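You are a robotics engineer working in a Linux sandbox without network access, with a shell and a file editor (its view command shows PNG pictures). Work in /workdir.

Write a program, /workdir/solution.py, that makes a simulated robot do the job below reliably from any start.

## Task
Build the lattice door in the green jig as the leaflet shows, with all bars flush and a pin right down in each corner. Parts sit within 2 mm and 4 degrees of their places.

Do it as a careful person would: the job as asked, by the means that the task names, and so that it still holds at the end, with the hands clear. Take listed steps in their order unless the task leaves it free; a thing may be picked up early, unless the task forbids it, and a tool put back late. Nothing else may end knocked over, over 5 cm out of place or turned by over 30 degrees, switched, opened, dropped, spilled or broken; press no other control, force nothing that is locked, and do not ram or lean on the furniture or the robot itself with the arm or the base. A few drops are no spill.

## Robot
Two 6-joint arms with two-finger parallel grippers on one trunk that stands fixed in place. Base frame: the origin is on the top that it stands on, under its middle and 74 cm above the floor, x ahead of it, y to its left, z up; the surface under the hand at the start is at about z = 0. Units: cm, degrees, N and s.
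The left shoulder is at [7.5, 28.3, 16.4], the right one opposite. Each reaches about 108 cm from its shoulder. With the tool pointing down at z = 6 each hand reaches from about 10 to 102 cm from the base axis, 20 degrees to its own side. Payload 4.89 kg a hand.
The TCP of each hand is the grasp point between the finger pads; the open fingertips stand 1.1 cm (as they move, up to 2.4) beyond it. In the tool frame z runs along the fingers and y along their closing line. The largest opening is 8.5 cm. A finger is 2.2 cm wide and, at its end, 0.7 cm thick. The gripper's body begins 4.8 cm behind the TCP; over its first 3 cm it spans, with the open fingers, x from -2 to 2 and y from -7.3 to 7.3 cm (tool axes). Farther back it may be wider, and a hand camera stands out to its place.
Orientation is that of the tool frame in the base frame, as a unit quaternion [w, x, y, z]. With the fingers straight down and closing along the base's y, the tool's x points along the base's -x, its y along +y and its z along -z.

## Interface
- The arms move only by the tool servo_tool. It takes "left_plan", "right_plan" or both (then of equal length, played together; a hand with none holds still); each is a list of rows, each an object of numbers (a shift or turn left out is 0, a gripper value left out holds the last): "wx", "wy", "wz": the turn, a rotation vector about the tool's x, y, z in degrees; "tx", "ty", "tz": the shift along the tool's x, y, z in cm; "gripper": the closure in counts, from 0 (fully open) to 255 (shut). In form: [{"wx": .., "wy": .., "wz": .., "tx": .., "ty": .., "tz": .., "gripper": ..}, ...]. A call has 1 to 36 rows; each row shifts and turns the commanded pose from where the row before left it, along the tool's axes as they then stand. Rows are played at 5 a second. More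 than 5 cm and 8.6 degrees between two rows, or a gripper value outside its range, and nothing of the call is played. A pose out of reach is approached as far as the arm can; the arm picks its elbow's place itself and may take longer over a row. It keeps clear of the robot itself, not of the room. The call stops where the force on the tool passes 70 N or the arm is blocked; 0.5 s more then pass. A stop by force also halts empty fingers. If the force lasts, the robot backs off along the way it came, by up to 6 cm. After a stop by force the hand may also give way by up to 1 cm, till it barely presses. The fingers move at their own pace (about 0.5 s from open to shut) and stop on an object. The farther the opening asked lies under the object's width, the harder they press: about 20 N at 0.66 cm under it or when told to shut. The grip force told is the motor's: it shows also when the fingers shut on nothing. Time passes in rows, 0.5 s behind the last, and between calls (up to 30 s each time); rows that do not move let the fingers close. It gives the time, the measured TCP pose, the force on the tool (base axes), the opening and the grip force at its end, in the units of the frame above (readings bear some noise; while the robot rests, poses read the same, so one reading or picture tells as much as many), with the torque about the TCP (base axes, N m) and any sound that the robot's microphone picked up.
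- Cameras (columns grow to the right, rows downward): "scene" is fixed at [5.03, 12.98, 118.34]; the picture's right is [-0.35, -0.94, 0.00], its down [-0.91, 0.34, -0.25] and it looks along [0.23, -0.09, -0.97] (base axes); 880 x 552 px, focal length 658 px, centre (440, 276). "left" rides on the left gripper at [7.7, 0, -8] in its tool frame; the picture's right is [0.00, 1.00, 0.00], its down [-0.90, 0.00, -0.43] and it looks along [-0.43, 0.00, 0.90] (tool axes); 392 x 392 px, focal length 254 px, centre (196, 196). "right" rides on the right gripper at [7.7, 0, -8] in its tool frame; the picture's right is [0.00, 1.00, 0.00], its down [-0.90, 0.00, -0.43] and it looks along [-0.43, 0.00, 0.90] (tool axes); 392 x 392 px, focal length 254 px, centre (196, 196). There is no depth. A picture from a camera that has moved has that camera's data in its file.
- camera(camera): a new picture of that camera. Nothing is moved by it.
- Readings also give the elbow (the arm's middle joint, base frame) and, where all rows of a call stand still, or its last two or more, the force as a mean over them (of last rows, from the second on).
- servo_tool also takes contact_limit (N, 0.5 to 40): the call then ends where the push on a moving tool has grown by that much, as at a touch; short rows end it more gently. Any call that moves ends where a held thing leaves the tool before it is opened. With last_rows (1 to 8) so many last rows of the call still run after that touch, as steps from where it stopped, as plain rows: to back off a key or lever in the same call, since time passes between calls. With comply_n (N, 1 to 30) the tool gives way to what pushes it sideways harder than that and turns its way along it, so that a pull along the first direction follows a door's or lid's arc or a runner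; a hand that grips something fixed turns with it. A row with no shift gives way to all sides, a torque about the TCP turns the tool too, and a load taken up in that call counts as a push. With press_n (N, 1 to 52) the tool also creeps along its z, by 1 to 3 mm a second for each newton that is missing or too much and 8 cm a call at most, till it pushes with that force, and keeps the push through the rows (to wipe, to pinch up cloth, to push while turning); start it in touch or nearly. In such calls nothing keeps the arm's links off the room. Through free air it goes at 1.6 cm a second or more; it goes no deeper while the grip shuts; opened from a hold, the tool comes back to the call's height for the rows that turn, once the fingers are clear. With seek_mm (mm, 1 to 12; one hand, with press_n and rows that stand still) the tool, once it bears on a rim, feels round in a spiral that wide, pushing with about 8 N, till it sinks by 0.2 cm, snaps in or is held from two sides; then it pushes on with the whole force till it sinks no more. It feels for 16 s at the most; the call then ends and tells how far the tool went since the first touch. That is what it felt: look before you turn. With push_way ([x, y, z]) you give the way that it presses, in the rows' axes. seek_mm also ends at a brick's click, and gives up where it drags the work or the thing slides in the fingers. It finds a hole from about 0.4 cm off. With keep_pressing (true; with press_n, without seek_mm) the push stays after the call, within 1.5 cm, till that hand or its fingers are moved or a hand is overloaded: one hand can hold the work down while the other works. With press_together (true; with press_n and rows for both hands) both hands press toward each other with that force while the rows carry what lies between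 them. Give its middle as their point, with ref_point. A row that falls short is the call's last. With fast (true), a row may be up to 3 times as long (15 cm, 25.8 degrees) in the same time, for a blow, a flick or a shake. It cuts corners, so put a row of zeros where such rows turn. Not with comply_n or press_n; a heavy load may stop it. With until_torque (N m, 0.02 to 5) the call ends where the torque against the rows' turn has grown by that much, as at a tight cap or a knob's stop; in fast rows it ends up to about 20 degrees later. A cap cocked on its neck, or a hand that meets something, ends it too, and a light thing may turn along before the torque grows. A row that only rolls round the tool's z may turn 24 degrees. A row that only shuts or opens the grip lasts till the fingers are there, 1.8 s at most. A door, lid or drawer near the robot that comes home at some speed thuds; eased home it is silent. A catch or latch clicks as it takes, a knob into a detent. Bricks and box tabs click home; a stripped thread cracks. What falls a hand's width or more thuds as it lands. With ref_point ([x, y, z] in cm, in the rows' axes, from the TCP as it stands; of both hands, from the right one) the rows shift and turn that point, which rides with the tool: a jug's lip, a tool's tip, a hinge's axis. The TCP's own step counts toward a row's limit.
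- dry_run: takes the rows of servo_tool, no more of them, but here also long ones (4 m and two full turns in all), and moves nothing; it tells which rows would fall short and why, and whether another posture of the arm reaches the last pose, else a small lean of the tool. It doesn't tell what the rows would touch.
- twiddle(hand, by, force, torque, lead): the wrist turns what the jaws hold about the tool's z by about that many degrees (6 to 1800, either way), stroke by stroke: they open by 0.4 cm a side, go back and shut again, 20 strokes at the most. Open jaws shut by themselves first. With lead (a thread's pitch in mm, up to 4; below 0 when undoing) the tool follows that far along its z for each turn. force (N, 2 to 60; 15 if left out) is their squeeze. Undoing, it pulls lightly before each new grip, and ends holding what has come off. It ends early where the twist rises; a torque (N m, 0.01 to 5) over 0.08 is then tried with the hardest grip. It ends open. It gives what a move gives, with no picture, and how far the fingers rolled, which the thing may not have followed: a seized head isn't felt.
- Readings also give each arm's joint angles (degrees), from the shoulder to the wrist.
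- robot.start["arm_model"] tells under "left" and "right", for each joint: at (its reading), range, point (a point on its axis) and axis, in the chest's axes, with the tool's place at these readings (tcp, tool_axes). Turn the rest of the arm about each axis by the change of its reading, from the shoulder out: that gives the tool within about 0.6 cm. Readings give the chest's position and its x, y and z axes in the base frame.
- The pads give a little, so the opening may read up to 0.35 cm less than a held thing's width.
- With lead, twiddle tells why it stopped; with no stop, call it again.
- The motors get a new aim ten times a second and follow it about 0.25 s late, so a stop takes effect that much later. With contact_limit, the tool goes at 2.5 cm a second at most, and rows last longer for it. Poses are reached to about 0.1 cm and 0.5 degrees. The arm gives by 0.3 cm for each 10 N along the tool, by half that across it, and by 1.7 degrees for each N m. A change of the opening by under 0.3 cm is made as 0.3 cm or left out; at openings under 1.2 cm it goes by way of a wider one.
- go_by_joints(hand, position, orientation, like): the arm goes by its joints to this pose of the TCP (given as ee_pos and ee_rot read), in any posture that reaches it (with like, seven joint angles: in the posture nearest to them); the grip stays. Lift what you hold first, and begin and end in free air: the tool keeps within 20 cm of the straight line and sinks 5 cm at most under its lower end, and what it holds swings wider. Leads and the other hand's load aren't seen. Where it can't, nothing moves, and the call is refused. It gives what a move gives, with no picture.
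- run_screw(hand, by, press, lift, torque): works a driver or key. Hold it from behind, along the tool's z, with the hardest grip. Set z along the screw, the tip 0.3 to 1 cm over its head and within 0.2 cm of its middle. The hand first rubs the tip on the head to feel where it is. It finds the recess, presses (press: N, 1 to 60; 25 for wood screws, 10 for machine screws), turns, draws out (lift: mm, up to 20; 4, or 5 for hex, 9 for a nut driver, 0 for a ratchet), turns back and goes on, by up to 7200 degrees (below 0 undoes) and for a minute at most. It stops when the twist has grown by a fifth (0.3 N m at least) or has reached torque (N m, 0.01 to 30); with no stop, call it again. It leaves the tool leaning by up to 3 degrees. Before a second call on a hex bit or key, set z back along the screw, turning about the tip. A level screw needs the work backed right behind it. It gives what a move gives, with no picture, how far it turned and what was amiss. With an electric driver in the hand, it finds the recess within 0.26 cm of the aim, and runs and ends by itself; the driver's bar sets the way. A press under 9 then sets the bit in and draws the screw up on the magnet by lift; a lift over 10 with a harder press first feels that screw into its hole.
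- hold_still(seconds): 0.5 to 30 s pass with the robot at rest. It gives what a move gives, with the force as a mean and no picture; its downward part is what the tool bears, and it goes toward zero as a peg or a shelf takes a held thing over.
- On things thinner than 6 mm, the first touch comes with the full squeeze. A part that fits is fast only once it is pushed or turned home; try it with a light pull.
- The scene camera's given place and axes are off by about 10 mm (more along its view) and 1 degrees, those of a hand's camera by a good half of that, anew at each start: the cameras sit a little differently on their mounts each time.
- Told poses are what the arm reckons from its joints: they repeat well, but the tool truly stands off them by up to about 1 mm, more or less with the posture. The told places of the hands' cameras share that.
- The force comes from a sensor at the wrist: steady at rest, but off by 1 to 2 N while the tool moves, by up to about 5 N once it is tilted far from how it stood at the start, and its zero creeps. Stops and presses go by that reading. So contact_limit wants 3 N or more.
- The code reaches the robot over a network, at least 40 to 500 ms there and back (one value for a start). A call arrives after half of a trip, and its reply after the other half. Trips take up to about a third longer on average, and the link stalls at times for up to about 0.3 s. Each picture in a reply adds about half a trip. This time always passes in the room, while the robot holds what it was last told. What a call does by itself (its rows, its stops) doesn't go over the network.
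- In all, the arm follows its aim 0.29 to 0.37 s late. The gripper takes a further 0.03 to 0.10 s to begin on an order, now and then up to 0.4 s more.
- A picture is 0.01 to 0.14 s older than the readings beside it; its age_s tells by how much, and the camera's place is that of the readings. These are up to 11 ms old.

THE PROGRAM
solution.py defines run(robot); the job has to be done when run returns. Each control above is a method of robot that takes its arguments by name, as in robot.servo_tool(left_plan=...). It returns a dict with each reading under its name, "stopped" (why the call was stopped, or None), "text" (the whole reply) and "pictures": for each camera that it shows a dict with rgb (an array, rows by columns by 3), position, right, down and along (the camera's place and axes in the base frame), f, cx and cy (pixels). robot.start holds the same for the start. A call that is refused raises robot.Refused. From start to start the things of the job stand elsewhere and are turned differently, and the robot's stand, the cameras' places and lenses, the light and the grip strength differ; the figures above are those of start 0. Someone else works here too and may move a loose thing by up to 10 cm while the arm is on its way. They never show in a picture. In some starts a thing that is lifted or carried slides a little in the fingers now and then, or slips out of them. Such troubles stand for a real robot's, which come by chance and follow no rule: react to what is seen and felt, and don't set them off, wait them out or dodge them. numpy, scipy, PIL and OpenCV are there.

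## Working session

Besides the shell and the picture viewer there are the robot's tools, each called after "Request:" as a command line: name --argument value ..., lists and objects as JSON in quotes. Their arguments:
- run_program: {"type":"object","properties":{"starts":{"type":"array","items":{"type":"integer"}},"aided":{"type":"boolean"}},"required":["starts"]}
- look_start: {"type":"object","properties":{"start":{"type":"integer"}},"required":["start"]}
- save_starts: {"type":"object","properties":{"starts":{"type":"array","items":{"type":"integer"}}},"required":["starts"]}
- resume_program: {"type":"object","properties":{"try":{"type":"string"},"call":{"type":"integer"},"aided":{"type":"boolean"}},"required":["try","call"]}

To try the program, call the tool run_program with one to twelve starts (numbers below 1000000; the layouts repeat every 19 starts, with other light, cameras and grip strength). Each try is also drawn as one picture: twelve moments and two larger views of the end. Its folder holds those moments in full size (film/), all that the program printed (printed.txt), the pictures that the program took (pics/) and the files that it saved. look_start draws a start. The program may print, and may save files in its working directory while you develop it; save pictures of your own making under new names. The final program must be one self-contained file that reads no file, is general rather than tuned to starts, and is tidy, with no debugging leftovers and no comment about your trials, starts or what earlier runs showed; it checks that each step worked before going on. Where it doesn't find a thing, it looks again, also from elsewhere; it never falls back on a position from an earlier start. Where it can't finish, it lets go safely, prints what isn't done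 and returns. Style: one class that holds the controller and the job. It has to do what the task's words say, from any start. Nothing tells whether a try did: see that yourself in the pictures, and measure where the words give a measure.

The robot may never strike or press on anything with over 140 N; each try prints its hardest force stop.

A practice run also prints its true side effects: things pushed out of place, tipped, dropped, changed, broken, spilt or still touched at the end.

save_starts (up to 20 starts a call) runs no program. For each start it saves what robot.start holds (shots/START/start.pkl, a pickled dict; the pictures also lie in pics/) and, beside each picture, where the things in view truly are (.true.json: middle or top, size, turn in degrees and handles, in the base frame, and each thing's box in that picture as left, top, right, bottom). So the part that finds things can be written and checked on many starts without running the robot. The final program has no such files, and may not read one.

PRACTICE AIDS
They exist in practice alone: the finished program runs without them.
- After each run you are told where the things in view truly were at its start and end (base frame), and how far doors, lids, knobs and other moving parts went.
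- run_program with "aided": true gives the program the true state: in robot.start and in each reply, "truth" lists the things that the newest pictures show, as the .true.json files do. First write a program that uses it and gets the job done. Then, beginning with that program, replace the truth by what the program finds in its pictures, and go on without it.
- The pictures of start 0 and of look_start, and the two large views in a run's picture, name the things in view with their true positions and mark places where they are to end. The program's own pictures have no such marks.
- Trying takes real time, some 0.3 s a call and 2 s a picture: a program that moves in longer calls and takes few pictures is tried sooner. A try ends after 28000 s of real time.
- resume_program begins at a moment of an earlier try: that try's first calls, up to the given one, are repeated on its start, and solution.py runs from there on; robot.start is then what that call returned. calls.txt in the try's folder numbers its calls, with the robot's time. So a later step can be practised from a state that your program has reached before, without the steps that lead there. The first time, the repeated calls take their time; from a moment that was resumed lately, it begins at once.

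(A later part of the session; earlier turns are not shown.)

```bash
cd /workdir && ls && wc -l src/* && cat build.sh && cat src/a_geometry.py
```

```text
__pycache__
build.sh
dimfit.py
exp
explore_base.py
f1.pkl
f1.py
f1r.pkl
f2.py
lib.py
main.py
montage.py
ortho.py
pics
runs
shots
solution.py
src
start0
t.py
t0.py
truth.py
view
  185 src/a_geometry.py
  198 src/b_vision.py
  173 src/c_find.py
  218 src/d_motion.py
  379 src/e_job.py
   62 src/z_dev.py
 1215 total
#!/bin/bash
cd /workdir
cat src/a_geometry.py src/b_vision.py src/c_find.py src/d_motion.py src/e_job.py > main.py
if [ "$1" = final ]; then cp main.py solution.py; else cat main.py src/z_dev.py ${1:-exp/plain.py} > solution.py; fi
python -m py_compile solution.py
"""Builds the lattice door in its jig: stiles, rails, pins, long bars, short bars.

Lengths are in cm and angles in degrees. A pose is a 4 x 4 matrix in the base frame.
All things are found with the hand cameras, which are first calibrated on the jig.
"""
from functools import cache
from itertools import product
from types import SimpleNamespace as Record

import cv2
import numpy as np
from numpy.linalg import inv, norm
from scipy import ndimage
from scipy.spatial import cKDTree
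from scipy.spatial.transform import Rotation


# ---------------------------------------------------------------- poses

def rigid(place, rotation):
    pose = np.eye(4)
    pose[:3, :3], pose[:3, 3] = rotation, place
    return pose


def frame(x=0, y=0, z=0, yaw=0, pitch=0, roll=0):
    turn = Rotation.from_euler('ZYX', [yaw, pitch, roll], degrees=True)
    return rigid((x, y, z), turn.as_matrix())


def pose_of(step):
    """The pose for six numbers: a shift and a rotation vector."""
    return rigid(step[:3], Rotation.from_rotvec(step[3:], degrees=True).as_matrix())


def step_between(start, end):
    """The shift and rotation vector from one pose to another, in the first one's axes."""
    change = inv(start) @ end
    return np.r_[change[:3, 3], Rotation.from_matrix(change[:3, :3]).as_rotvec(degrees=True)]


def placed(pose, points):
    return np.asarray(points) @ pose[:3, :3].T + pose[:3, 3]


def raised(pose, height):
    return frame(z=height) @ pose


def yaw_of(pose):
    return np.degrees(np.arctan2(pose[1, 0], pose[0, 0]))


def wrapped(angle):
    return (angle + 180) % 360 - 180


def unit(vectors):
    return vectors / (norm(vectors, axis=-1, keepdims=True) + 1e-12)


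# ---------------------------------------------------------------- shapes

def box(xs, ys, zs):
    return np.sort([xs, ys, zs], axis=1)


def solid(name, colour, blocks, cuts=(), holes=(), spacing=0.25):
    """A shape made of blocks less cuts, with points along its edges and round its holes."""
    boxes = np.round([*blocks, *cuts], 6)
    grid = [np.unique(boxes[:, axis]) for axis in range(3)]
    filled = np.zeros([len(lines) - 1 for lines in grid], bool)
    for number, bounds in enumerate(boxes):
        inside = tuple(slice(*np.searchsorted(grid[axis], bounds[axis])) for axis in range(3))
        filled[inside] = number < len(blocks)

    edges = []
    for axes in ((0, 1, 2), (1, 2, 0), (2, 0, 1)):
        along, first, second = np.eye(3)[list(axes)]
        a, b, c = (grid[axis] for axis in axes)
        cells = np.pad(filled, 1).transpose(axes)[1:-1]
        for i, j, k in np.ndindex(len(a) - 1, len(b), len(c)):
            around = cells[i, j:j + 2, k:k + 2]
            if around.sum() % 2 == 0:
                continue
            sides = (1 - 2 * np.argwhere(around)[0]) * (around.sum() == 1)
            count = max(1, round((a[i + 1] - a[i]) / spacing))
            for t in a[i] + (np.arange(count) + 0.5) / count * (a[i + 1] - a[i]):
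                point = t * along + b[j] * first + c[k] * second
                edges.append((point, along, sides[0] * first, sides[1] * second))
    for centre, angle in product(holes, np.arange(12) * np.pi / 6):
        spoke = np.array([np.cos(angle), np.sin(angle), 0])
        edges.append((centre + 0.42 * spoke, np.cross((0, 0, 1), spoke), np.zeros(3), np.zeros(3)))

    runs = []
    for j, k in np.ndindex(filled.shape[1:]):
        ends = np.flatnonzero(np.diff(np.pad(filled[:, j, k], 1))).reshape(-1, 2)
        runs += [box(grid[0][pair], grid[1][j:j + 2], grid[2][k:k + 2]) for pair in ends]
    half = np.array([np.abs(lines).max() for lines in grid])
    return Record(name=name, colour=colour, half=half, edges=np.array(edges), boxes=np.array(runs))


def bar(name, colour, size, cuts, holes=()):
    return solid(name, colour, [box(*[(-side / 2, side / 2) for side in size])], cuts, holes)


def slots(places, ys, zs):
    return [box((x - 0.625, x + 0.625), ys, zs) for x in places]


LONG_BAR_LINES, SHORT_BAR_LINES = (0, -3.8, 3.8), (-4.4, 4.4, -8.4, 8.4)
CORNERS = list(product((-1, 1), repeat=2))

JIG = solid('jig', 'green', [box((-17.2, 17.2), (-12.2, 12.2), (0, 1.2))] + [
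    box(np.multiply(xs, u), np.multiply(ys, v), (1.2, top)) for u, v in CORNERS
    for xs, ys, top in (((15.03, 17), (6.4, 12), 2.6), ((11.2, 17), (10.03, 12), 2.6),
                        ((9.8, 11.8), (5.96, 7.36), 1.7))], spacing=0.5)
STILE = bar('stile', 'red', (30, 2.6, 1.8),
            slots(SHORT_BAR_LINES, (-1.3, -0.48), (-0.3, 0.9))
            + [box((12.37 * u, 15 * u), (-1.3, 1.3), (0, 0.9)) for u in (-1, 1)],
            [(13.7, 0, 0), (-13.7, 0, 0)])
RAIL = bar('rail', 'red', (20, 2.6, 1.8),
           slots(LONG_BAR_LINES, (-1.3, -0.48), (-0.3, 0.9))
           + [box((7.37 * u, 10 * u), (-1.3, 1.3), (-0.9, 0)) for u in (-1, 1)],
           [(8.7, 0, 0.9), (-8.7, 0, 0.9)])
LONG_BAR = bar('long bar', 'wood', (26.4, 1.2, 1.2), slots(SHORT_BAR_LINES, (-0.6, 0.6), (0, 0.6)))
SHORT_BAR = bar('short bar', 'wood', (16.4, 1.2, 1.2), slots(LONG_BAR_LINES, (-0.6, 0.6), (-0.6, 0)))
PIN = Record(name='pin', colour='red', half=np.array([0.4, 0.4, 1.6]),
             boxes=np.array([box((-0.3, 0.3), (-0.3, 0.3), (-1.6, 1.6))]),
             rings=np.array([(r * np.cos(a), r * np.sin(a), z * u)
                             for r, z in ((0.4, 1.5), (0.3, 1.6)) for u in (-1, 1)
                             for a in np.arange(32) * np.pi / 16]))

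# The leaflet's steps: each part with the pose of its middle in the jig's frame.
STEPS = ([(STILE, frame(0, 8.7, 2.1)), (STILE, frame(0, -8.7, 2.1, yaw=180))]
         + [(RAIL, frame(13.7 * u, 0, 2.1, yaw=-90 * u)) for u in (-1, 1)]
         + [(PIN, frame(13.7 * u, 8.7 * v, 2.8)) for u, v in CORNERS]
         + [(LONG_BAR, frame(0, y, 2.4)) for y in LONG_BAR_LINES]
         + [(SHORT_BAR, frame(x, 0, 2.4, yaw=90)) for x in SHORT_BAR_LINES])


# ---------------------------------------------------------------- the robot's build

BASES = {'left': np.array([6., 42.]), 'right': np.array([6., -42.])}
SIDES = {'left': 1, 'right': -1}
DOWN = frame(pitch=180)
CAMERA_MOUNT = frame(7.7, 0, -8, pitch=-25.48) @ frame(yaw=90)
WIDE_OPEN = 8.53
FINGER_HALF_WIDTH = 1.1


def tip_length(opening):
    """How far the fingertips stand beyond the TCP."""
    return np.interp(opening, (2.2, 3.1, 4.5, 6.5, 8.5), (2.38, 2.32, 2.14, 1.73, 1.06))


def corners_of(bounds):
    return np.array(list(product(*bounds)), float)


def wrist_of(hand, tools):
    """For tool poses, the wrist's distance from the arm's base axis and the arm's heading."""
    offset = tools[..., :2, 3] - 24.2 * tools[..., :2, 2] - BASES[hand]
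    radius = norm(offset, axis=-1)
    swing = np.arcsin(np.minimum(13.3 / np.maximum(radius, 1e-6), 1))
    return radius, np.degrees(np.arctan2(offset[..., 1], offset[..., 0]) + SIDES[hand] * swing)


def shoulder_hull(hand, tool):
    """Points whose hull covers the arm's shoulder."""
    across = frame(*BASES[hand], yaw=wrist_of(hand, tool)[1] - 90 * SIDES[hand])
    ring = np.arange(8) * np.pi / 4
    return placed(across, [(x, 6.5 * np.cos(a), 16.4 + 6.5 * np.sin(a)) for x in (-6, 20) for a in ring])


def gripper_hulls(opening):
    """Sets of points in the tool's frame whose hulls cover what the camera sees of the hand."""
    tip, inner = tip_length(opening), opening / 2
    hulls = [corners_of(((-2, 2.6), (-2.5, 2.5), (-6, -4.8)))]
    for side in (-1, 1):
        end = corners_of(((-1.1, 1.1), (inner, inner + 0.75), (tip,)))
        root = corners_of(((-1.2, 1.2), (inner, inner + 1.1), (tip - 3.7,)))
        knuckle = corners_of(((-2, 2), (inner - 0.3, inner + 3.4), (tip - 5.6, -5.5)))
        hulls += [np.r_[end, root] * (1, side, 1), np.r_[root, knuckle] * (1, side, 1)]
    return hulls
```

```bash
cd /workdir && cat src/b_vision.py src/c_find.py
```

```text
# ---------------------------------------------------------------- pictures

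def ramp(values, low, high):
    return np.clip((values - low) / (high - low), 0, 1)


def chroma_of(rgb):
    """The logarithms of red over green and of green over blue."""
    return -np.diff(np.log(rgb + 4), axis=-1)


def colour_cast(rgb):
    """The chroma of the grey table, which fills most of a picture from high up."""
    chroma = chroma_of(cv2.blur(rgb, (5, 5)))[rgb.mean(2) > 70]
    cast = np.zeros(2)
    for width in (0.25, 0.15, 0.08, 0.05, 0.05):
        near = norm(chroma - cast, axis=1) < width
        if near.any():
            cast = np.median(chroma[near], axis=0)
    return cast


def colour_layers(rgb, cast):
    """The smoothed picture, and maps from 0 to 1 of the colours of the job's things."""
    smooth = cv2.GaussianBlur(rgb, (0, 0), 0.6)
    red, yellow = np.moveaxis(chroma_of(smooth) - cast, -1, 0).astype(np.float32)
    lit = ramp(smooth.max(2), 14, 28)
    return {'rgb': smooth,
            'white': ramp(smooth.min(2), 0, 255) * ramp(-np.hypot(red, yellow), -0.2, -0.12),
            'green': ramp(-red, 0.1, 0.3) * lit,
            'red': ramp(red, 0.11, 0.26) * ramp(red - yellow, -0.12, -0.02) * lit,
            'wood': ramp(yellow, 0.08, 0.2) * ramp(yellow - red, 0.02, 0.1) * ramp(red, -0.12, -0.02) * lit}


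def pixels_of(shot, points):
    """Where points of the base frame show in a picture."""
    local = placed(inv(shot.camera), points)
    return shot.f * local[..., :2] / np.maximum(local[..., 2:], 0.1) + shot.centre


def on_plane(shot, pixels, height):
    """The points at a height that show at these pixels."""
    rays = np.c_[(pixels - shot.centre) / shot.f, np.ones(len(pixels))] @ shot.camera[:3, :3].T
    eye = shot.camera[:3, 3]
    return eye + rays * (height - eye[2]) / np.minimum(rays[:, 2:], -0.05)


def sample(image, pixels):
    order = np.moveaxis(pixels[..., ::-1], -1, 0)
    if image.ndim == 2:
        return ndimage.map_coordinates(image, order, order=1)
    return np.stack([ndimage.map_coordinates(plane, order, order=1) for plane in image.transpose(2, 0, 1)], -1)


def cover(mask, shot, points):
    """Paints the hull of those points that lie before the camera."""
    points = points[placed(inv(shot.camera), points)[:, 2] > 1]
    if len(points):
        cv2.fillConvexPoly(mask, cv2.convexHull(pixels_of(shot, points).round().astype(np.int32)), 1)


def free_view(shot, margin):
    """A map that is 1 where the robot does not cover the picture."""
    covered = np.zeros(shot.layers['rgb'].shape[:2], np.uint8)
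    for hull in gripper_hulls(shot.opening):
        cover(covered, shot, placed(shot.tool, hull))
    cover(covered, shot, shoulder_hull(shot.hand, shot.tool))
    covered[[0, -1]] = covered[:, [0, -1]] = 1
    return (cv2.distanceTransform(1 - covered, cv2.DIST_L2, 3) > margin).astype(np.float32)


def hidden(points, eye, shape, pose):
    """Which points have the shape between them and the eye."""
    points, eye = placed(inv(pose), points), placed(inv(pose), eye)
    rays = unit(eye - points)
    rays[np.abs(rays) < 1e-9] = 1e-9
    cuts = (shape.boxes[None] - points[:, None, :, None]) / rays[:, None, :, None]
    enter, leave = cuts.min(3).max(2), cuts.max(3).min(2)
    return (leave - np.maximum(enter, 0) > 0.01).any(1)


# ---------------------------------------------------------------- fitting shapes to pictures

def pin_outline(shot, pose):
    """Points on a pin's outline, with the outline's direction there."""
    pixels = pixels_of(shot, placed(pose, PIN.rings))
    hull = cv2.convexHull(pixels.astype(np.float32), returnPoints=False)[:, 0]
    starts, ends = PIN.rings[hull], PIN.rings[np.roll(hull, -1)]
    counts = np.maximum(1, norm(ends - starts, axis=1) // 0.1).astype(int)
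    points = [a + (b - a) * (k + 0.5) / n for a, b, n in zip(starts, ends, counts) for k in range(n)]
    return np.array(points), np.repeat(unit(ends - starts), counts, axis=0)


def visible_edges(shot, shape, pose, outline_only, others):
    """The shape's edge points in view, their pixels and the edges' normals in the picture."""
    eye = shot.camera[:3, 3]
    if shape is PIN:
        points, ways = pin_outline(shot, pose)
    else:
        points, ways, first, second = shape.edges.transpose(1, 0, 2)
        sight = placed(inv(pose), eye) - points
        keep = (sight * first).sum(1) * (sight * second).sum(1) < 0 if outline_only else slice(None)
        points, ways = points[keep], ways[keep]
        others = [(shape, pose), *others]
    pixels = pixels_of(shot, placed(pose, points))
    keep = sample(shot.free, pixels) > 0.5
    for other in others:
        keep[keep] = ~hidden(placed(pose, points[keep]), eye, *other)
    points, pixels = points[keep], pixels[keep]
    along = unit(pixels_of(shot, placed(pose, points + 0.01 * ways[keep])) - pixels)
    normals = along[:, ::-1] * (1, -1)
    if outline_only or shape is PIN:
        return points, pixels, normals
    i, j = cKDTree(pixels).query_pairs(4.2, output_type='ndarray').T
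    across = np.abs(((pixels[i] - pixels[j]) * normals[i]).sum(1))
    blurred = (across > 0.3) & (across < 3) & (np.abs((along[i] * along[j]).sum(1)) > 0.9)
    keep = ~np.isin(np.arange(len(points)), np.r_[i[blurred], j[blurred]])
    return points[keep], pixels[keep], normals[keep]


def nearest_edges(image, pixels, normals, reach):
    """For each pixel, the offset along its normal to the likeliest edge, and that edge's contrast."""
    offsets = np.arange(-reach - 1.5, reach + 1.6, 0.5)
    if not len(pixels):
        return np.zeros(0), np.zeros(0)
    lines = pixels[:, None] + offsets[:, None] * normals[:, None]
    along = (normals[:, ::-1] * (1, -1))[:, None]
    profiles = np.mean([cv2.remap(image, (lines + k * along).astype(np.float32), None, cv2.INTER_LANCZOS4,
                                  borderMode=cv2.BORDER_REPLICATE) for k in (-1, 0, 1)], axis=0)
    slopes = norm(np.atleast_3d(profiles[:, 4:] - profiles[:, :-4]), axis=2)
    before, here, after = slopes[:, :-2], slopes[:, 1:-1], slopes[:, 2:]
    peaks = here * ((here >= before) & (here > after))
    best = np.arange(len(pixels)), np.argmax(peaks * np.exp(-(offsets[3:-3] / reach) ** 2), axis=1)
    bend = np.minimum(before[best] - 2 * here[best] + after[best], -1e-6)
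    return offsets[3:-3][best[1]] + np.clip(0.25 * (before[best] - after[best]) / bend, -0.5, 0.5), peaks[best]


def edge_errors(shot, shape, pose, layer, reach, others):
    """How far the picture's edges lie off the shape's (px), their weights, and how the shape's
    edges move with a step of the shape and with a step of the camera."""
    points, pixels, normals = visible_edges(shot, shape, pose, layer != 'rgb', others)
    offsets, contrast = nearest_edges(shot.layers[layer], pixels, normals, reach)
    weights = ramp(contrast, 6, 40) if layer == 'rgb' else ramp(contrast, 0.15, 0.5)
    view = inv(shot.camera) @ pose
    seen = placed(view, points)
    slope = np.c_[normals, -(normals * seen[:, :2]).sum(1) / seen[:, 2]] * shot.f / seen[:, 2:]
    own = slope @ view[:3, :3]
    by_shape = np.c_[own, np.radians(np.cross(points, own))]
    by_camera = -np.c_[slope, np.radians(np.cross(seen, slope))]
    return offsets, weights, np.c_[by_shape, by_camera]


def fit(shots, shape, guess, spread, stages, others=(), mount_spread=None):
    """The pose near the guess that lays the shape's edges on those of the pictures.

    The spread tells how far each of the pose's six numbers may be off, in the shape's axes. A stage
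    is a layer and a reach in pixels. With mount_spread the shots' cameras are corrected, too.
    """
    pose = guess
    stiffness = 1 / np.r_[spread, mount_spread or ()] ** 2
    for layer, reach in stages:
        parts = [edge_errors(shot, shape, pose, layer, reach, others) for shot in shots]
        offsets, weights, slopes = (np.concatenate(part) for part in zip(*parts))
        slopes = slopes[:, :len(stiffness)]
        so_far = np.r_[step_between(guess, pose), step_between(shots[0].tool @ CAMERA_MOUNT, shots[0].camera)]
        change = np.zeros(len(stiffness))
        for scale in np.geomspace(reach, max(reach / 4, 0.4), 6):
            trust = weights / (1 + ((offsets - slopes @ change) / scale) ** 2) ** 2
            change = np.linalg.solve(slopes.T * trust @ slopes + np.diag(stiffness),
                                     slopes.T * trust @ offsets - stiffness * so_far[:len(stiffness)])
        pose = pose @ pose_of(change[:6])
        for shot in shots if mount_spread else ():
            shot.camera = shot.camera @ pose_of(change[6:])
    return pose


def agreement(shots, shape, pose, others=()):
    """For each edge point of the shape in view, from 0 to 1, whether the pictures show an edge there."""
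    found = []
    for shot in shots:
        _, pixels, normals = visible_edges(shot, shape, pose, False, others)
        offsets, contrast = nearest_edges(shot.layers['rgb'], pixels, normals, 1.5)
        found.append(ramp(contrast, 5, 12) * ramp(-np.abs(offsets), -1.2, -0.6))
    return np.concatenate(found)


def score_of(shots, shape, pose, others=()):
    """The share of the shape's edges in view that the pictures bear out."""
    found = agreement(shots, shape, pose, others)
    return found.sum() / max(len(found), 40)


def coarse_to_fine(shape, reach):
    """Stages for a fit that begins up to so many pixels off."""
    coarse = [(shape.colour, r) for r in (24, 24, 12, 12, 6, 6, 4) if r <= reach]
    return coarse + [('rgb', r) for r in (3, 2, 1.5, 1.5)]


# ---------------------------------------------------------------- finding things

CELL = 0.2


def ground_grid(middle, radius, height, yaw=0):
    steps = np.arange(-radius, radius + CELL / 2, CELL)
    cells = np.stack(np.broadcast_arrays(steps[:, None], steps[None], 0.), -1)
    return placed(frame(middle[0], middle[1], height, yaw), cells)


def clear_of(shot, things):
    """The shot's free view, less what these things cover."""
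    covered = np.zeros(shot.free.shape, np.uint8)
    for shape, pose in things:
        for bounds in shape.boxes[shape.boxes[:, 2, 0] > 0] if shape is JIG else shape.boxes:
            cover(covered, shot, placed(pose, corners_of(bounds)))
    return shot.free * (1 - cv2.dilate(covered, np.ones((3, 3))))


def top_view(shots, colour, cells, known=()):
    """For each cell, from -1 to 1, whether the pictures show the colour there; 0 if none shows it."""
    total, weight = np.zeros(cells.shape[:2]), np.full(cells.shape[:2], 1e-9)
    for shot in shots:
        pixels = pixels_of(shot, cells).astype(np.float32)
        steepness = unit(shot.camera[:3, 3] - cells)[..., 2]
        share = cv2.remap(clear_of(shot, known), pixels, None, cv2.INTER_NEAREST) * steepness ** 6
        total += share * (2 * cv2.remap(shot.layers[colour], pixels, None, cv2.INTER_LINEAR) - 1)
        weight += share
    return (total / weight).astype(np.float32)


def find_jig(shots):
    """The rough pose of the green plate, or None."""
    cells = ground_grid((35, 0), 55, 1.2)
    green = cv2.morphologyEx(np.uint8(top_view(shots, 'green', cells) > 0), cv2.MORPH_OPEN, np.ones((7, 7)))
    labels, count = ndimage.label(green)
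    for label in range(1, count + 1):
        (x, y), sides, angle = cv2.minAreaRect(cells[labels == label][:, :2].astype(np.float32))
        if np.abs(np.sort(sides)[::-1] - 2 * JIG.half[:2]).max() < 2.5:
            return frame(x, y, yaw=(angle + 90 * (sides[1] > sides[0])) % 180)
    return None


def find_leaflet(shots, jig):
    """The frame in the middle of the white leaflet's lower edge, beyond the jig; or None."""
    best, leaflet = 0.25, None
    for yaw in range(-16, 17, 2):
        cells = placed(frame(jig[0, 3], jig[1, 3], yaw=yaw), np.stack(np.broadcast_arrays(
            np.arange(13, 36, 0.5)[:, None], np.arange(-45, 45, 1.), 0.), -1))
        votes, seen = np.zeros((2, len(cells) - 3, cells.shape[1]))
        for shot in shots:
            pixels = pixels_of(shot, cells)
            white, free = sample(shot.layers['white'], pixels), sample(shot.free, pixels)
            counted = free[3:] * free[:-3] * (white[:-3] > 0.15)
            votes += counted * (2 * ramp(white[3:] / (white[:-3] + 0.01), 1.05, 1.2) - 1)
            seen += counted
        score = ndimage.uniform_filter(votes / np.maximum(seen, 1), (3, 42), mode='constant')
        row, column = np.unravel_index(score.argmax(), score.shape)
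        if score.max() > best:
            best, leaflet = score.max(), frame(*cells[row + 1, column, :2], yaw=yaw)
    return leaflet


def find_bars(shots, shape, middle, radius, known):
    """Rough poses of bars of this shape round a place, with scores, the likeliest first."""
    cells = ground_grid(middle, radius + shape.half[0], 2 * shape.half[2])
    view = top_view(shots, shape.colour, cells, known)
    size, centre = len(view), (len(view) - 1) / 2
    length, width = (2 * np.round(shape.half[:2] / CELL - 0.51).astype(int) + 1).tolist()
    best, best_yaw = np.full(view.shape, -1.), np.zeros(view.shape)
    for yaw in np.arange(-90, 90, 1.5):
        turn = cv2.getRotationMatrix2D((centre, centre), -yaw, 1)
        turned = cv2.warpAffine(view, turn, (size, size))
        strips = cv2.blur(np.maximum(turned, 0), (3, length))
        beside = np.roll(strips, width // 2 + 3, 1) + np.roll(strips, -(width // 2 + 3), 1)
        score = cv2.blur(turned, (width, length)) - 0.5 * beside
        score = cv2.warpAffine(score, turn, (size, size), flags=cv2.WARP_INVERSE_MAP | cv2.INTER_LINEAR)
        best_yaw[score > best] = yaw
        best = np.maximum(best, score)
    found = []
    while best.max() > 0.1 and len(found) < 10:
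        at = np.unravel_index(best.argmax(), best.shape)
        pose = frame(*cells[at][:2], shape.half[2], best_yaw[at])
        found.append((best[at], pose))
        best[(np.abs(placed(inv(pose), cells)[..., :2]) < shape.half[:2] + (0, 0.6)).all(-1)] = -1
    return found


def find_pins(shots, known):
    """Rough poses of pins, with scores, the likeliest first."""
    spots = []
    for shot in shots:
        labels, count = ndimage.label(shot.layers['red'] * clear_of(shot, known) > 0.5)
        for label in range(1, count + 1):
            pixels = np.argwhere(labels == label)[:, ::-1]
            place = on_plane(shot, pixels.mean(0)[None], 2)[0]
            area = len(pixels) * (placed(inv(shot.camera), place)[2] / shot.f) ** 2
            if 0.25 < area < 5 and len(pixels) > 6:
                spots.append(place)
    found = []
    for spot in spots:
        cells = ground_grid(spot, 1.6, 0)
        lying = top_view(shots, 'red', cells + (0, 0, 0.4), known)
        standing = np.mean([top_view(shots, 'red', cells + (0, 0, z), known) for z in (2, 2.8)], axis=0)
        score = cv2.blur(np.maximum(lying, standing), (3, 3))
        at = np.unravel_index(score.argmax(), score.shape)
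        found.append(((score[at] + 1) / 2, frame(*cells[at][:2], PIN.half[2])))
    distinct = []
    for score, pose in sorted(found, key=lambda pair: -pair[0]):
        if all(norm(pose[:2, 3] - other[:2, 3]) > 1.5 for _, other in distinct):
            distinct.append((score, pose))
    return distinct


FLAT = (1, 1, 0.02, 0.1, 0.1, 2)


def resting_bar(shot, shape, rough, known):
    """The pose of a bar that lies flat near a rough pose, on whichever face and end for end."""
    poses = []
    for roll, turn in product((0, 90, 180, 270), (0, 180)):
        guess = frame(*rough[:2, 3], shape.half[1 if roll % 180 else 2], yaw_of(rough) + turn, roll=roll)
        spread = np.abs(np.kron(np.eye(2), frame(roll=roll)[:3, :3])) @ FLAT
        poses.append(fit([shot], shape, guess, spread, coarse_to_fine(shape, 6), known))
    scores = [(agreement([shot], shape, pose, known) - 0.6).sum() for pose in poses]
    return poses[np.argmax(scores)]


def propped_bar(shots, shape, rough, known):
    """The pose of a bar that lies on other things, from views of different sides."""
    ends = pixels_of(shots[0], placed(rough, np.outer((-1, 1), (shape.half[0], 0, 0))))
    levels = [on_plane(shots[0], ends, height) for height in np.arange(0.6, 6, 0.3)]
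    pairs = np.array([(first[0], second[1]) for first, second in product(levels, repeat=2)])
    lines = np.linspace(pairs[:, 0], pairs[:, 1], 40, axis=1)
    shown = np.mean([top_view([shot], shape.colour, lines, known) for shot in shots[1:]], axis=(0, 2))
    start, end = pairs[shown >= shown.max() - 0.03].mean(0)
    x, y, z = unit(end - start)
    level = frame(*(start + end) / 2, np.degrees(np.arctan2(y, x)), -np.degrees(np.arcsin(z)))
    poses = [fit(shots, shape, level @ frame(yaw=turn, roll=roll), (1, 0.5, 0.5, 10, 3, 3),
                 coarse_to_fine(shape, 12), known) for roll, turn in product((0, 90, 180, 270), (0, 180))]
    return max(poses, key=lambda pose: (agreement(shots, shape, pose, known) - 0.6).sum())


def pin_pose(middle, axis):
    """A pin's pose with its z along the axis, pointing up, and its y level."""
    x, y, z = unit(axis) * np.copysign(1, axis[2])
    return frame(*middle, np.degrees(np.arctan2(y, x)), np.degrees(np.arccos(min(z, 1))))


def resting_pin(shots, rough, known):
    """The pose of a pin near a rough pose, from views of different sides; or None."""
    steps = np.arange(-3, 3.01, 0.12)
    voxels = np.stack(np.meshgrid(steps, steps, steps[4:] + 2.6, indexing='ij'), -1) + (*rough[:2, 3], 0)
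    red = np.min([sample(shot.layers['red'] * clear_of(shot, known), pixels_of(shot, voxels))
                  for shot in shots], axis=0)
    labels, count = ndimage.label(red > 0.4)
    clouds = [voxels[labels == label] for label in np.flatnonzero(np.bincount(labels.ravel()) > 200) if label]
    if not clouds:
        return None
    cloud = min(clouds, key=lambda points: norm(points.mean(0)[:2] - rough[:2, 3]))
    middle = cloud.mean(0)
    axis = np.linalg.svd(cloud - middle, full_matrices=False)[2][0]
    stages = coarse_to_fine(PIN, 6)
    poses = [fit(shots, PIN, frame(*middle[:2], z), (0.5, 0.5, 0.1, 0.3, 0.3, 0.01), stages, known)
             for z in (1.6, 2)]
    for guess in (pin_pose(middle, axis), pin_pose(middle, axis * (1, 1, 0.01))):
        pose = fit(shots, PIN, guess, (0.5, 0.5, 0.5, 15, 15, 0.01), stages, known)
        poses.append(pin_pose(pose[:3, 3], pose[:3, 2]))
    scores = [score_of(shots, PIN, pose, known) for pose in poses]
    return poses[np.argmax(np.add(scores, (0.12, 0.12, 0, 0)))]
```

```bash
cd /workdir && cat src/d_motion.py
```

```text
# ---------------------------------------------------------------- planning moves

def unwound(hand, tool):
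    """A tool pose as its place, its yaw as the wrist's joint has to reach it, and its lean."""
    x, y, z, w = Rotation.from_matrix((tool @ DOWN)[:3, :3]).as_quat()
    heading = wrist_of(hand, tool)[1]
    yaw = heading + wrapped(np.degrees(2 * np.arctan2(z, w)) - heading)
    lean = step_between(frame(yaw=yaw), tool @ DOWN)[3:5]
    return np.r_[tool[:3, 3], yaw, lean]


def wound(states):
    """The tool poses for rows of such six numbers."""
    turns = (Rotation.from_euler('z', states[:, 3:4], degrees=True)
             * Rotation.from_rotvec(np.c_[states[:, 4:], np.zeros(len(states))], degrees=True))
    tools = np.tile(np.eye(4), (len(states), 1, 1))
    tools[:, :3, :3], tools[:, :3, 3] = turns.as_matrix(), states[:, :3]
    return tools @ DOWN


def path_through(states, stride=4.0, turn=8.0):
    """Tool poses, one for each row, from the first state on through the others."""
    dense = []
    for start, end in zip(states, states[1:]):
        change = end - start
        count = int(np.ceil(max(norm(change[:3]) / stride, norm(change[3:]) / turn, 1e-3)))
        dense += list(np.linspace(start, end, count + 1)[1:])
    return wound(np.array(dense))


def rows_for(start, tools):
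    steps = [step_between(a, b) for a, b in zip([start, *tools], tools)]
    return [dict(zip(('tx', 'ty', 'tz', 'wx', 'wy', 'wz'), step.tolist())) for step in steps]


def hand_balls(opening):
    """Balls (x, y, z, radius) in the tool's frame that stand for the hand; the first four are the fingertips."""
    side, tip = opening / 2, tip_length(opening)
    pairs = [(0.9, side + 0.3, tip - 0.2, 0.2), (-0.9, side + 0.3, tip - 0.2, 0.2), (0, side + 1.2, -3, 1.6),
             (0, max(side + 1.3, 3.8), -6.5, 2), (8, 1, -9.5, 2.3)]
    trunk = [(0, 0, z, 4.3) for z in (-11, -15, -19, -24)]
    return np.array([(x, u * y, z, radius) for x, y, z, radius in pairs for u in (-1, 1)] + trunk)


def part_balls(shape, held):
    """Balls in the tool's frame that stand for a held part."""
    axis = np.argmax(shape.half)
    radius = np.delete(shape.half, axis).min()
    middles = np.outer(np.linspace(-1, 1, 9) * (shape.half[axis] - radius), np.eye(3)[axis])
    return np.c_[placed(held, middles), np.full(9, radius)]


def gap_to_rod(points, start, end, radius):
    start, way = np.asarray(start), np.subtract(end, start)
    share = np.clip(((points - start) * way).sum(-1) / (way * way).sum(-1), 0, 1)
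    return norm(points - start - share[..., None] * way, axis=-1) - radius


def gap_to_stand(points):
    """Distances from points to the arms' bases and the camera mast."""
    rods = [((*base, 0), (*base, 17), 7) for base in BASES.values()]
    rods += [((0, 0, 0), (0, 0, 8), 4.5), ((-11, 0, 12), (5.5, 0, 12), 3), ((0, -2.7, 11), (-16, -2.7, 78), 2)]
    return np.min([gap_to_rod(points, *rod) for rod in rods], axis=0)


def slack(hand, tools):
    """For each tool pose, how far the arm is from folding up, stretching out or meeting the parked one."""
    radius, heading = wrist_of(hand, tools)
    ahead = np.c_[np.cos(np.radians(heading)), np.sin(np.radians(heading))]
    tcp, fingers = tools[:, :3, 3], tools[:, :3, 2]
    wrist = tcp - 24.2 * fingers
    link = 10 * unit(np.c_[-fingers[:, 2], (fingers[:, :2] * ahead).sum(1)])
    span = norm(np.c_[np.sqrt(np.maximum(radius ** 2 - 13.3 ** 2, 0)), wrist[:, 2] - 16.4] - link, axis=1)
    shoulder = np.c_[BASES[hand] + 14 * SIDES[hand] * ahead[:, ::-1] * (1, -1), np.full(len(tools), 16.4)]
    axis = np.linspace(tcp, wrist, 5)
    mirror = np.array([1, -SIDES[hand], 1])
    return np.min([span - 15.6, 80 - span, gap_to_rod(shoulder, tcp, wrist, 15.3),
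                   norm(tcp[:, :2] - BASES[hand], axis=1) - 12,
                   gap_to_rod(axis, mirror * (7.2, 28, 16), mirror * (7.2, 28, 58), 15).min(0),
                   gap_to_rod(axis, mirror * (51, 33, 58), mirror * (51, 33, 82), 13).min(0)], axis=0)


def gap_to_leaflet(leaflet, points):
    """Distances from points to the leaning leaflet, whose frame lies in the middle of its lower edge."""
    back, side, up = np.moveaxis(placed(inv(leaflet), points), -1, 0)
    return np.max([0.5 * up - 0.866 * back, np.abs(side) - 21, up - 26.5], axis=0)


def carried(tools, points):
    """Points of the tool's frame in the base frame, a row for each tool pose."""
    return np.einsum('nij,mj->nmi', tools[:, :3, :3], points[:, :3]) + tools[:, None, :3, 3]


def lowest(tools, balls):
    return (carried(tools, balls)[..., 2] - balls[:, 3]).min(1)


def room(hand, tools, balls, leaflet):
    """For each tool pose, how much room is left round the balls and within the arm's reach."""
    points = carried(tools, balls)
    gaps = np.minimum(gap_to_stand(points), gap_to_leaflet(leaflet, points)) - balls[:, 3]
    return np.minimum(gaps.min(1), slack(hand, tools) + 1)


def route(hand, start, goal, balls, leaflet):
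    """The tool poses of a short way from start to goal that keeps clear of things."""
    first, last = unwound(hand, start), unwound(hand, goal)
    wanted = min(2, room(hand, np.array([start, goal]), balls, leaflet).min() - 0.2)
    ways = [[first, last]]
    for x, y, shares in product(range(16, 57, 8), range(-72, 73, 8), ((0, 0), (0, 1), (0.5, 0.5), (1, 1))):
        ways.append([first, *(np.r_[x, y, (first + share * (last - first))[2:]] for share in shares), last])

    def duration(way):
        changes = np.diff(way, axis=0)
        return np.hypot(norm(changes[:, :3], axis=1) / 4, norm(changes[:, 3:], axis=1) / 8).sum()

    best_room, best_way = -np.inf, None
    for way in sorted(ways, key=duration):
        least = room(hand, path_through(way, 2, 5), balls, leaflet).min()
        if least > best_room:
            best_room, best_way = least, way
        if least >= wanted:
            break
    return path_through(best_way)


def view_pose(target, distance, yaw, pitch):
    """The tool pose from which the camera has the target in the middle of its picture."""
    return frame(*target, yaw, pitch) @ DOWN @ rigid(-placed(CAMERA_MOUNT, (0, 0, distance)), np.eye(3))


def twist_of(hand, tools):
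    """How far the wrist's last joint is turned."""
    upright = tools @ DOWN
    yaws = np.arctan2(upright[..., 1, 0] - upright[..., 0, 1], upright[..., 0, 0] + upright[..., 1, 1])
    return wrapped(np.degrees(yaws) - wrist_of(hand, tools)[1])


def awkwardness(hand, tools, opening, leaflet):
    """For each tool pose, a cost that grows as the room gets tight and the wrist nears its stop."""
    balls = hand_balls(opening)
    tight = np.maximum(2 - room(hand, tools, balls, leaflet), 0) + np.maximum(4 - lowest(tools, balls[4:]), 0)
    twist = np.abs(twist_of(hand, tools))
    return tight + tight ** 2 + twist / 150 + np.maximum(twist - 165, 0) * 5


# ---------------------------------------------------------------- grasps

def pinch(x, height, yaw, pitch):
    """The tool's pose in a part's frame, with the fingertips at x toward the camera and at a height."""
    return frame(yaw=yaw) @ frame(-x, 0, height, pitch=pitch) @ DOWN @ frame(z=-tip_length(0))


def corner_drop(pitch):
    return FINGER_HALF_WIDTH * abs(np.sin(np.radians(pitch)))


@cache
def bar_grasps(half_height, between_bars):
    """Costs of ways to hold a bar, and the ways. A short bar's fingers must fit between the long bars."""
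    if between_bars:
        choices = product((1.9, 5.9, -1.9, -5.9), (0, 10, -10))
    else:
        choices = product((0, 2, -2, 4, -4, 6.3, -6.3), (0, 12, -12, 24, -24, 36, -36))
    ways = [(abs(x) / 2 + abs(pitch) / 10, pinch(x, 0.2 - half_height + corner_drop(pitch), yaw, pitch))
            for x, pitch in choices for yaw in (0, 180)]
    return tuple(map(np.array, zip(*ways)))


@cache
def pin_grasps():
    """Costs of ways to hold a pin by its upper end, and the ways."""
    choices = [(0, 0.45, pitch) for pitch in (0, 12, 24, 36, 48)]
    choices += [(0, 0.1, 48), (0, -0.1, 48), (0, -0.3, 48), (0.25, 0.3, 36), (0.5, 0.3, 48)]
    ways = [(pitch / 10 + 2 * x + 4 * (0.45 - height), pinch(-u * x, height, yaw, u * pitch))
            for x, height, pitch in choices for u in ((1, -1) if pitch else (1,)) for yaw in range(0, 360, 15)]
    return tuple(map(np.array, zip(*ways)))


def equal_places(shape, place):
    """The poses of a part that fill its place equally well."""
    count = 24 if shape is PIN else 2 if shape.colour == 'wood' else 1
    return np.array([place @ frame(yaw=360 * k / count) for k in range(count)])


def finger_points(opening):
    """Points in the tool's frame on the ends of the open fingers."""
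    sides = np.outer((-1, 1), opening / 2 + np.array((0.05, 0.45, 0.85))).ravel()
    return np.array(list(product(np.linspace(-1.2, 1.2, 5), sides, (tip_length(opening),))))


def inside(points, things):
    """Which points lie in one of the things."""
    within = np.zeros(points.shape[:-1], bool)
    for shape, pose in things:
        local = placed(inv(pose), points)[..., None, :]
        within |= ((local > shape.boxes[..., 0]) & (local < shape.boxes[..., 1])).all(-1).any(-1)
    return within


def wiggle(radius, swing, rounds):
    """Offsets that feel round a place in growing circles while swinging about the vertical."""
    count = 6 * rounds
    angles, sizes = np.arange(1, count + 1) * 2 * np.pi / 6.4, np.linspace(0.5, 1, count)
    return [frame(s * radius * np.cos(a), s * radius * np.sin(a), yaw=s * swing * np.sin(0.62 * a))
            for a, s in zip(angles, sizes)] + [np.eye(4)]


def grip(opening):
    """A row that sets the fingers to an opening."""
    return {'gripper': round(255 * (1 - min(opening / WIDE_OPEN, 1)))}


def standoff(tool):
    """The pose, back along the fingers, from which a grasp is approached."""
    return tool @ frame(z=-max(3, (4.8 - lowest(tool[None], hand_balls(0))[0]) / max(-tool[2, 2], 0.5)))
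```

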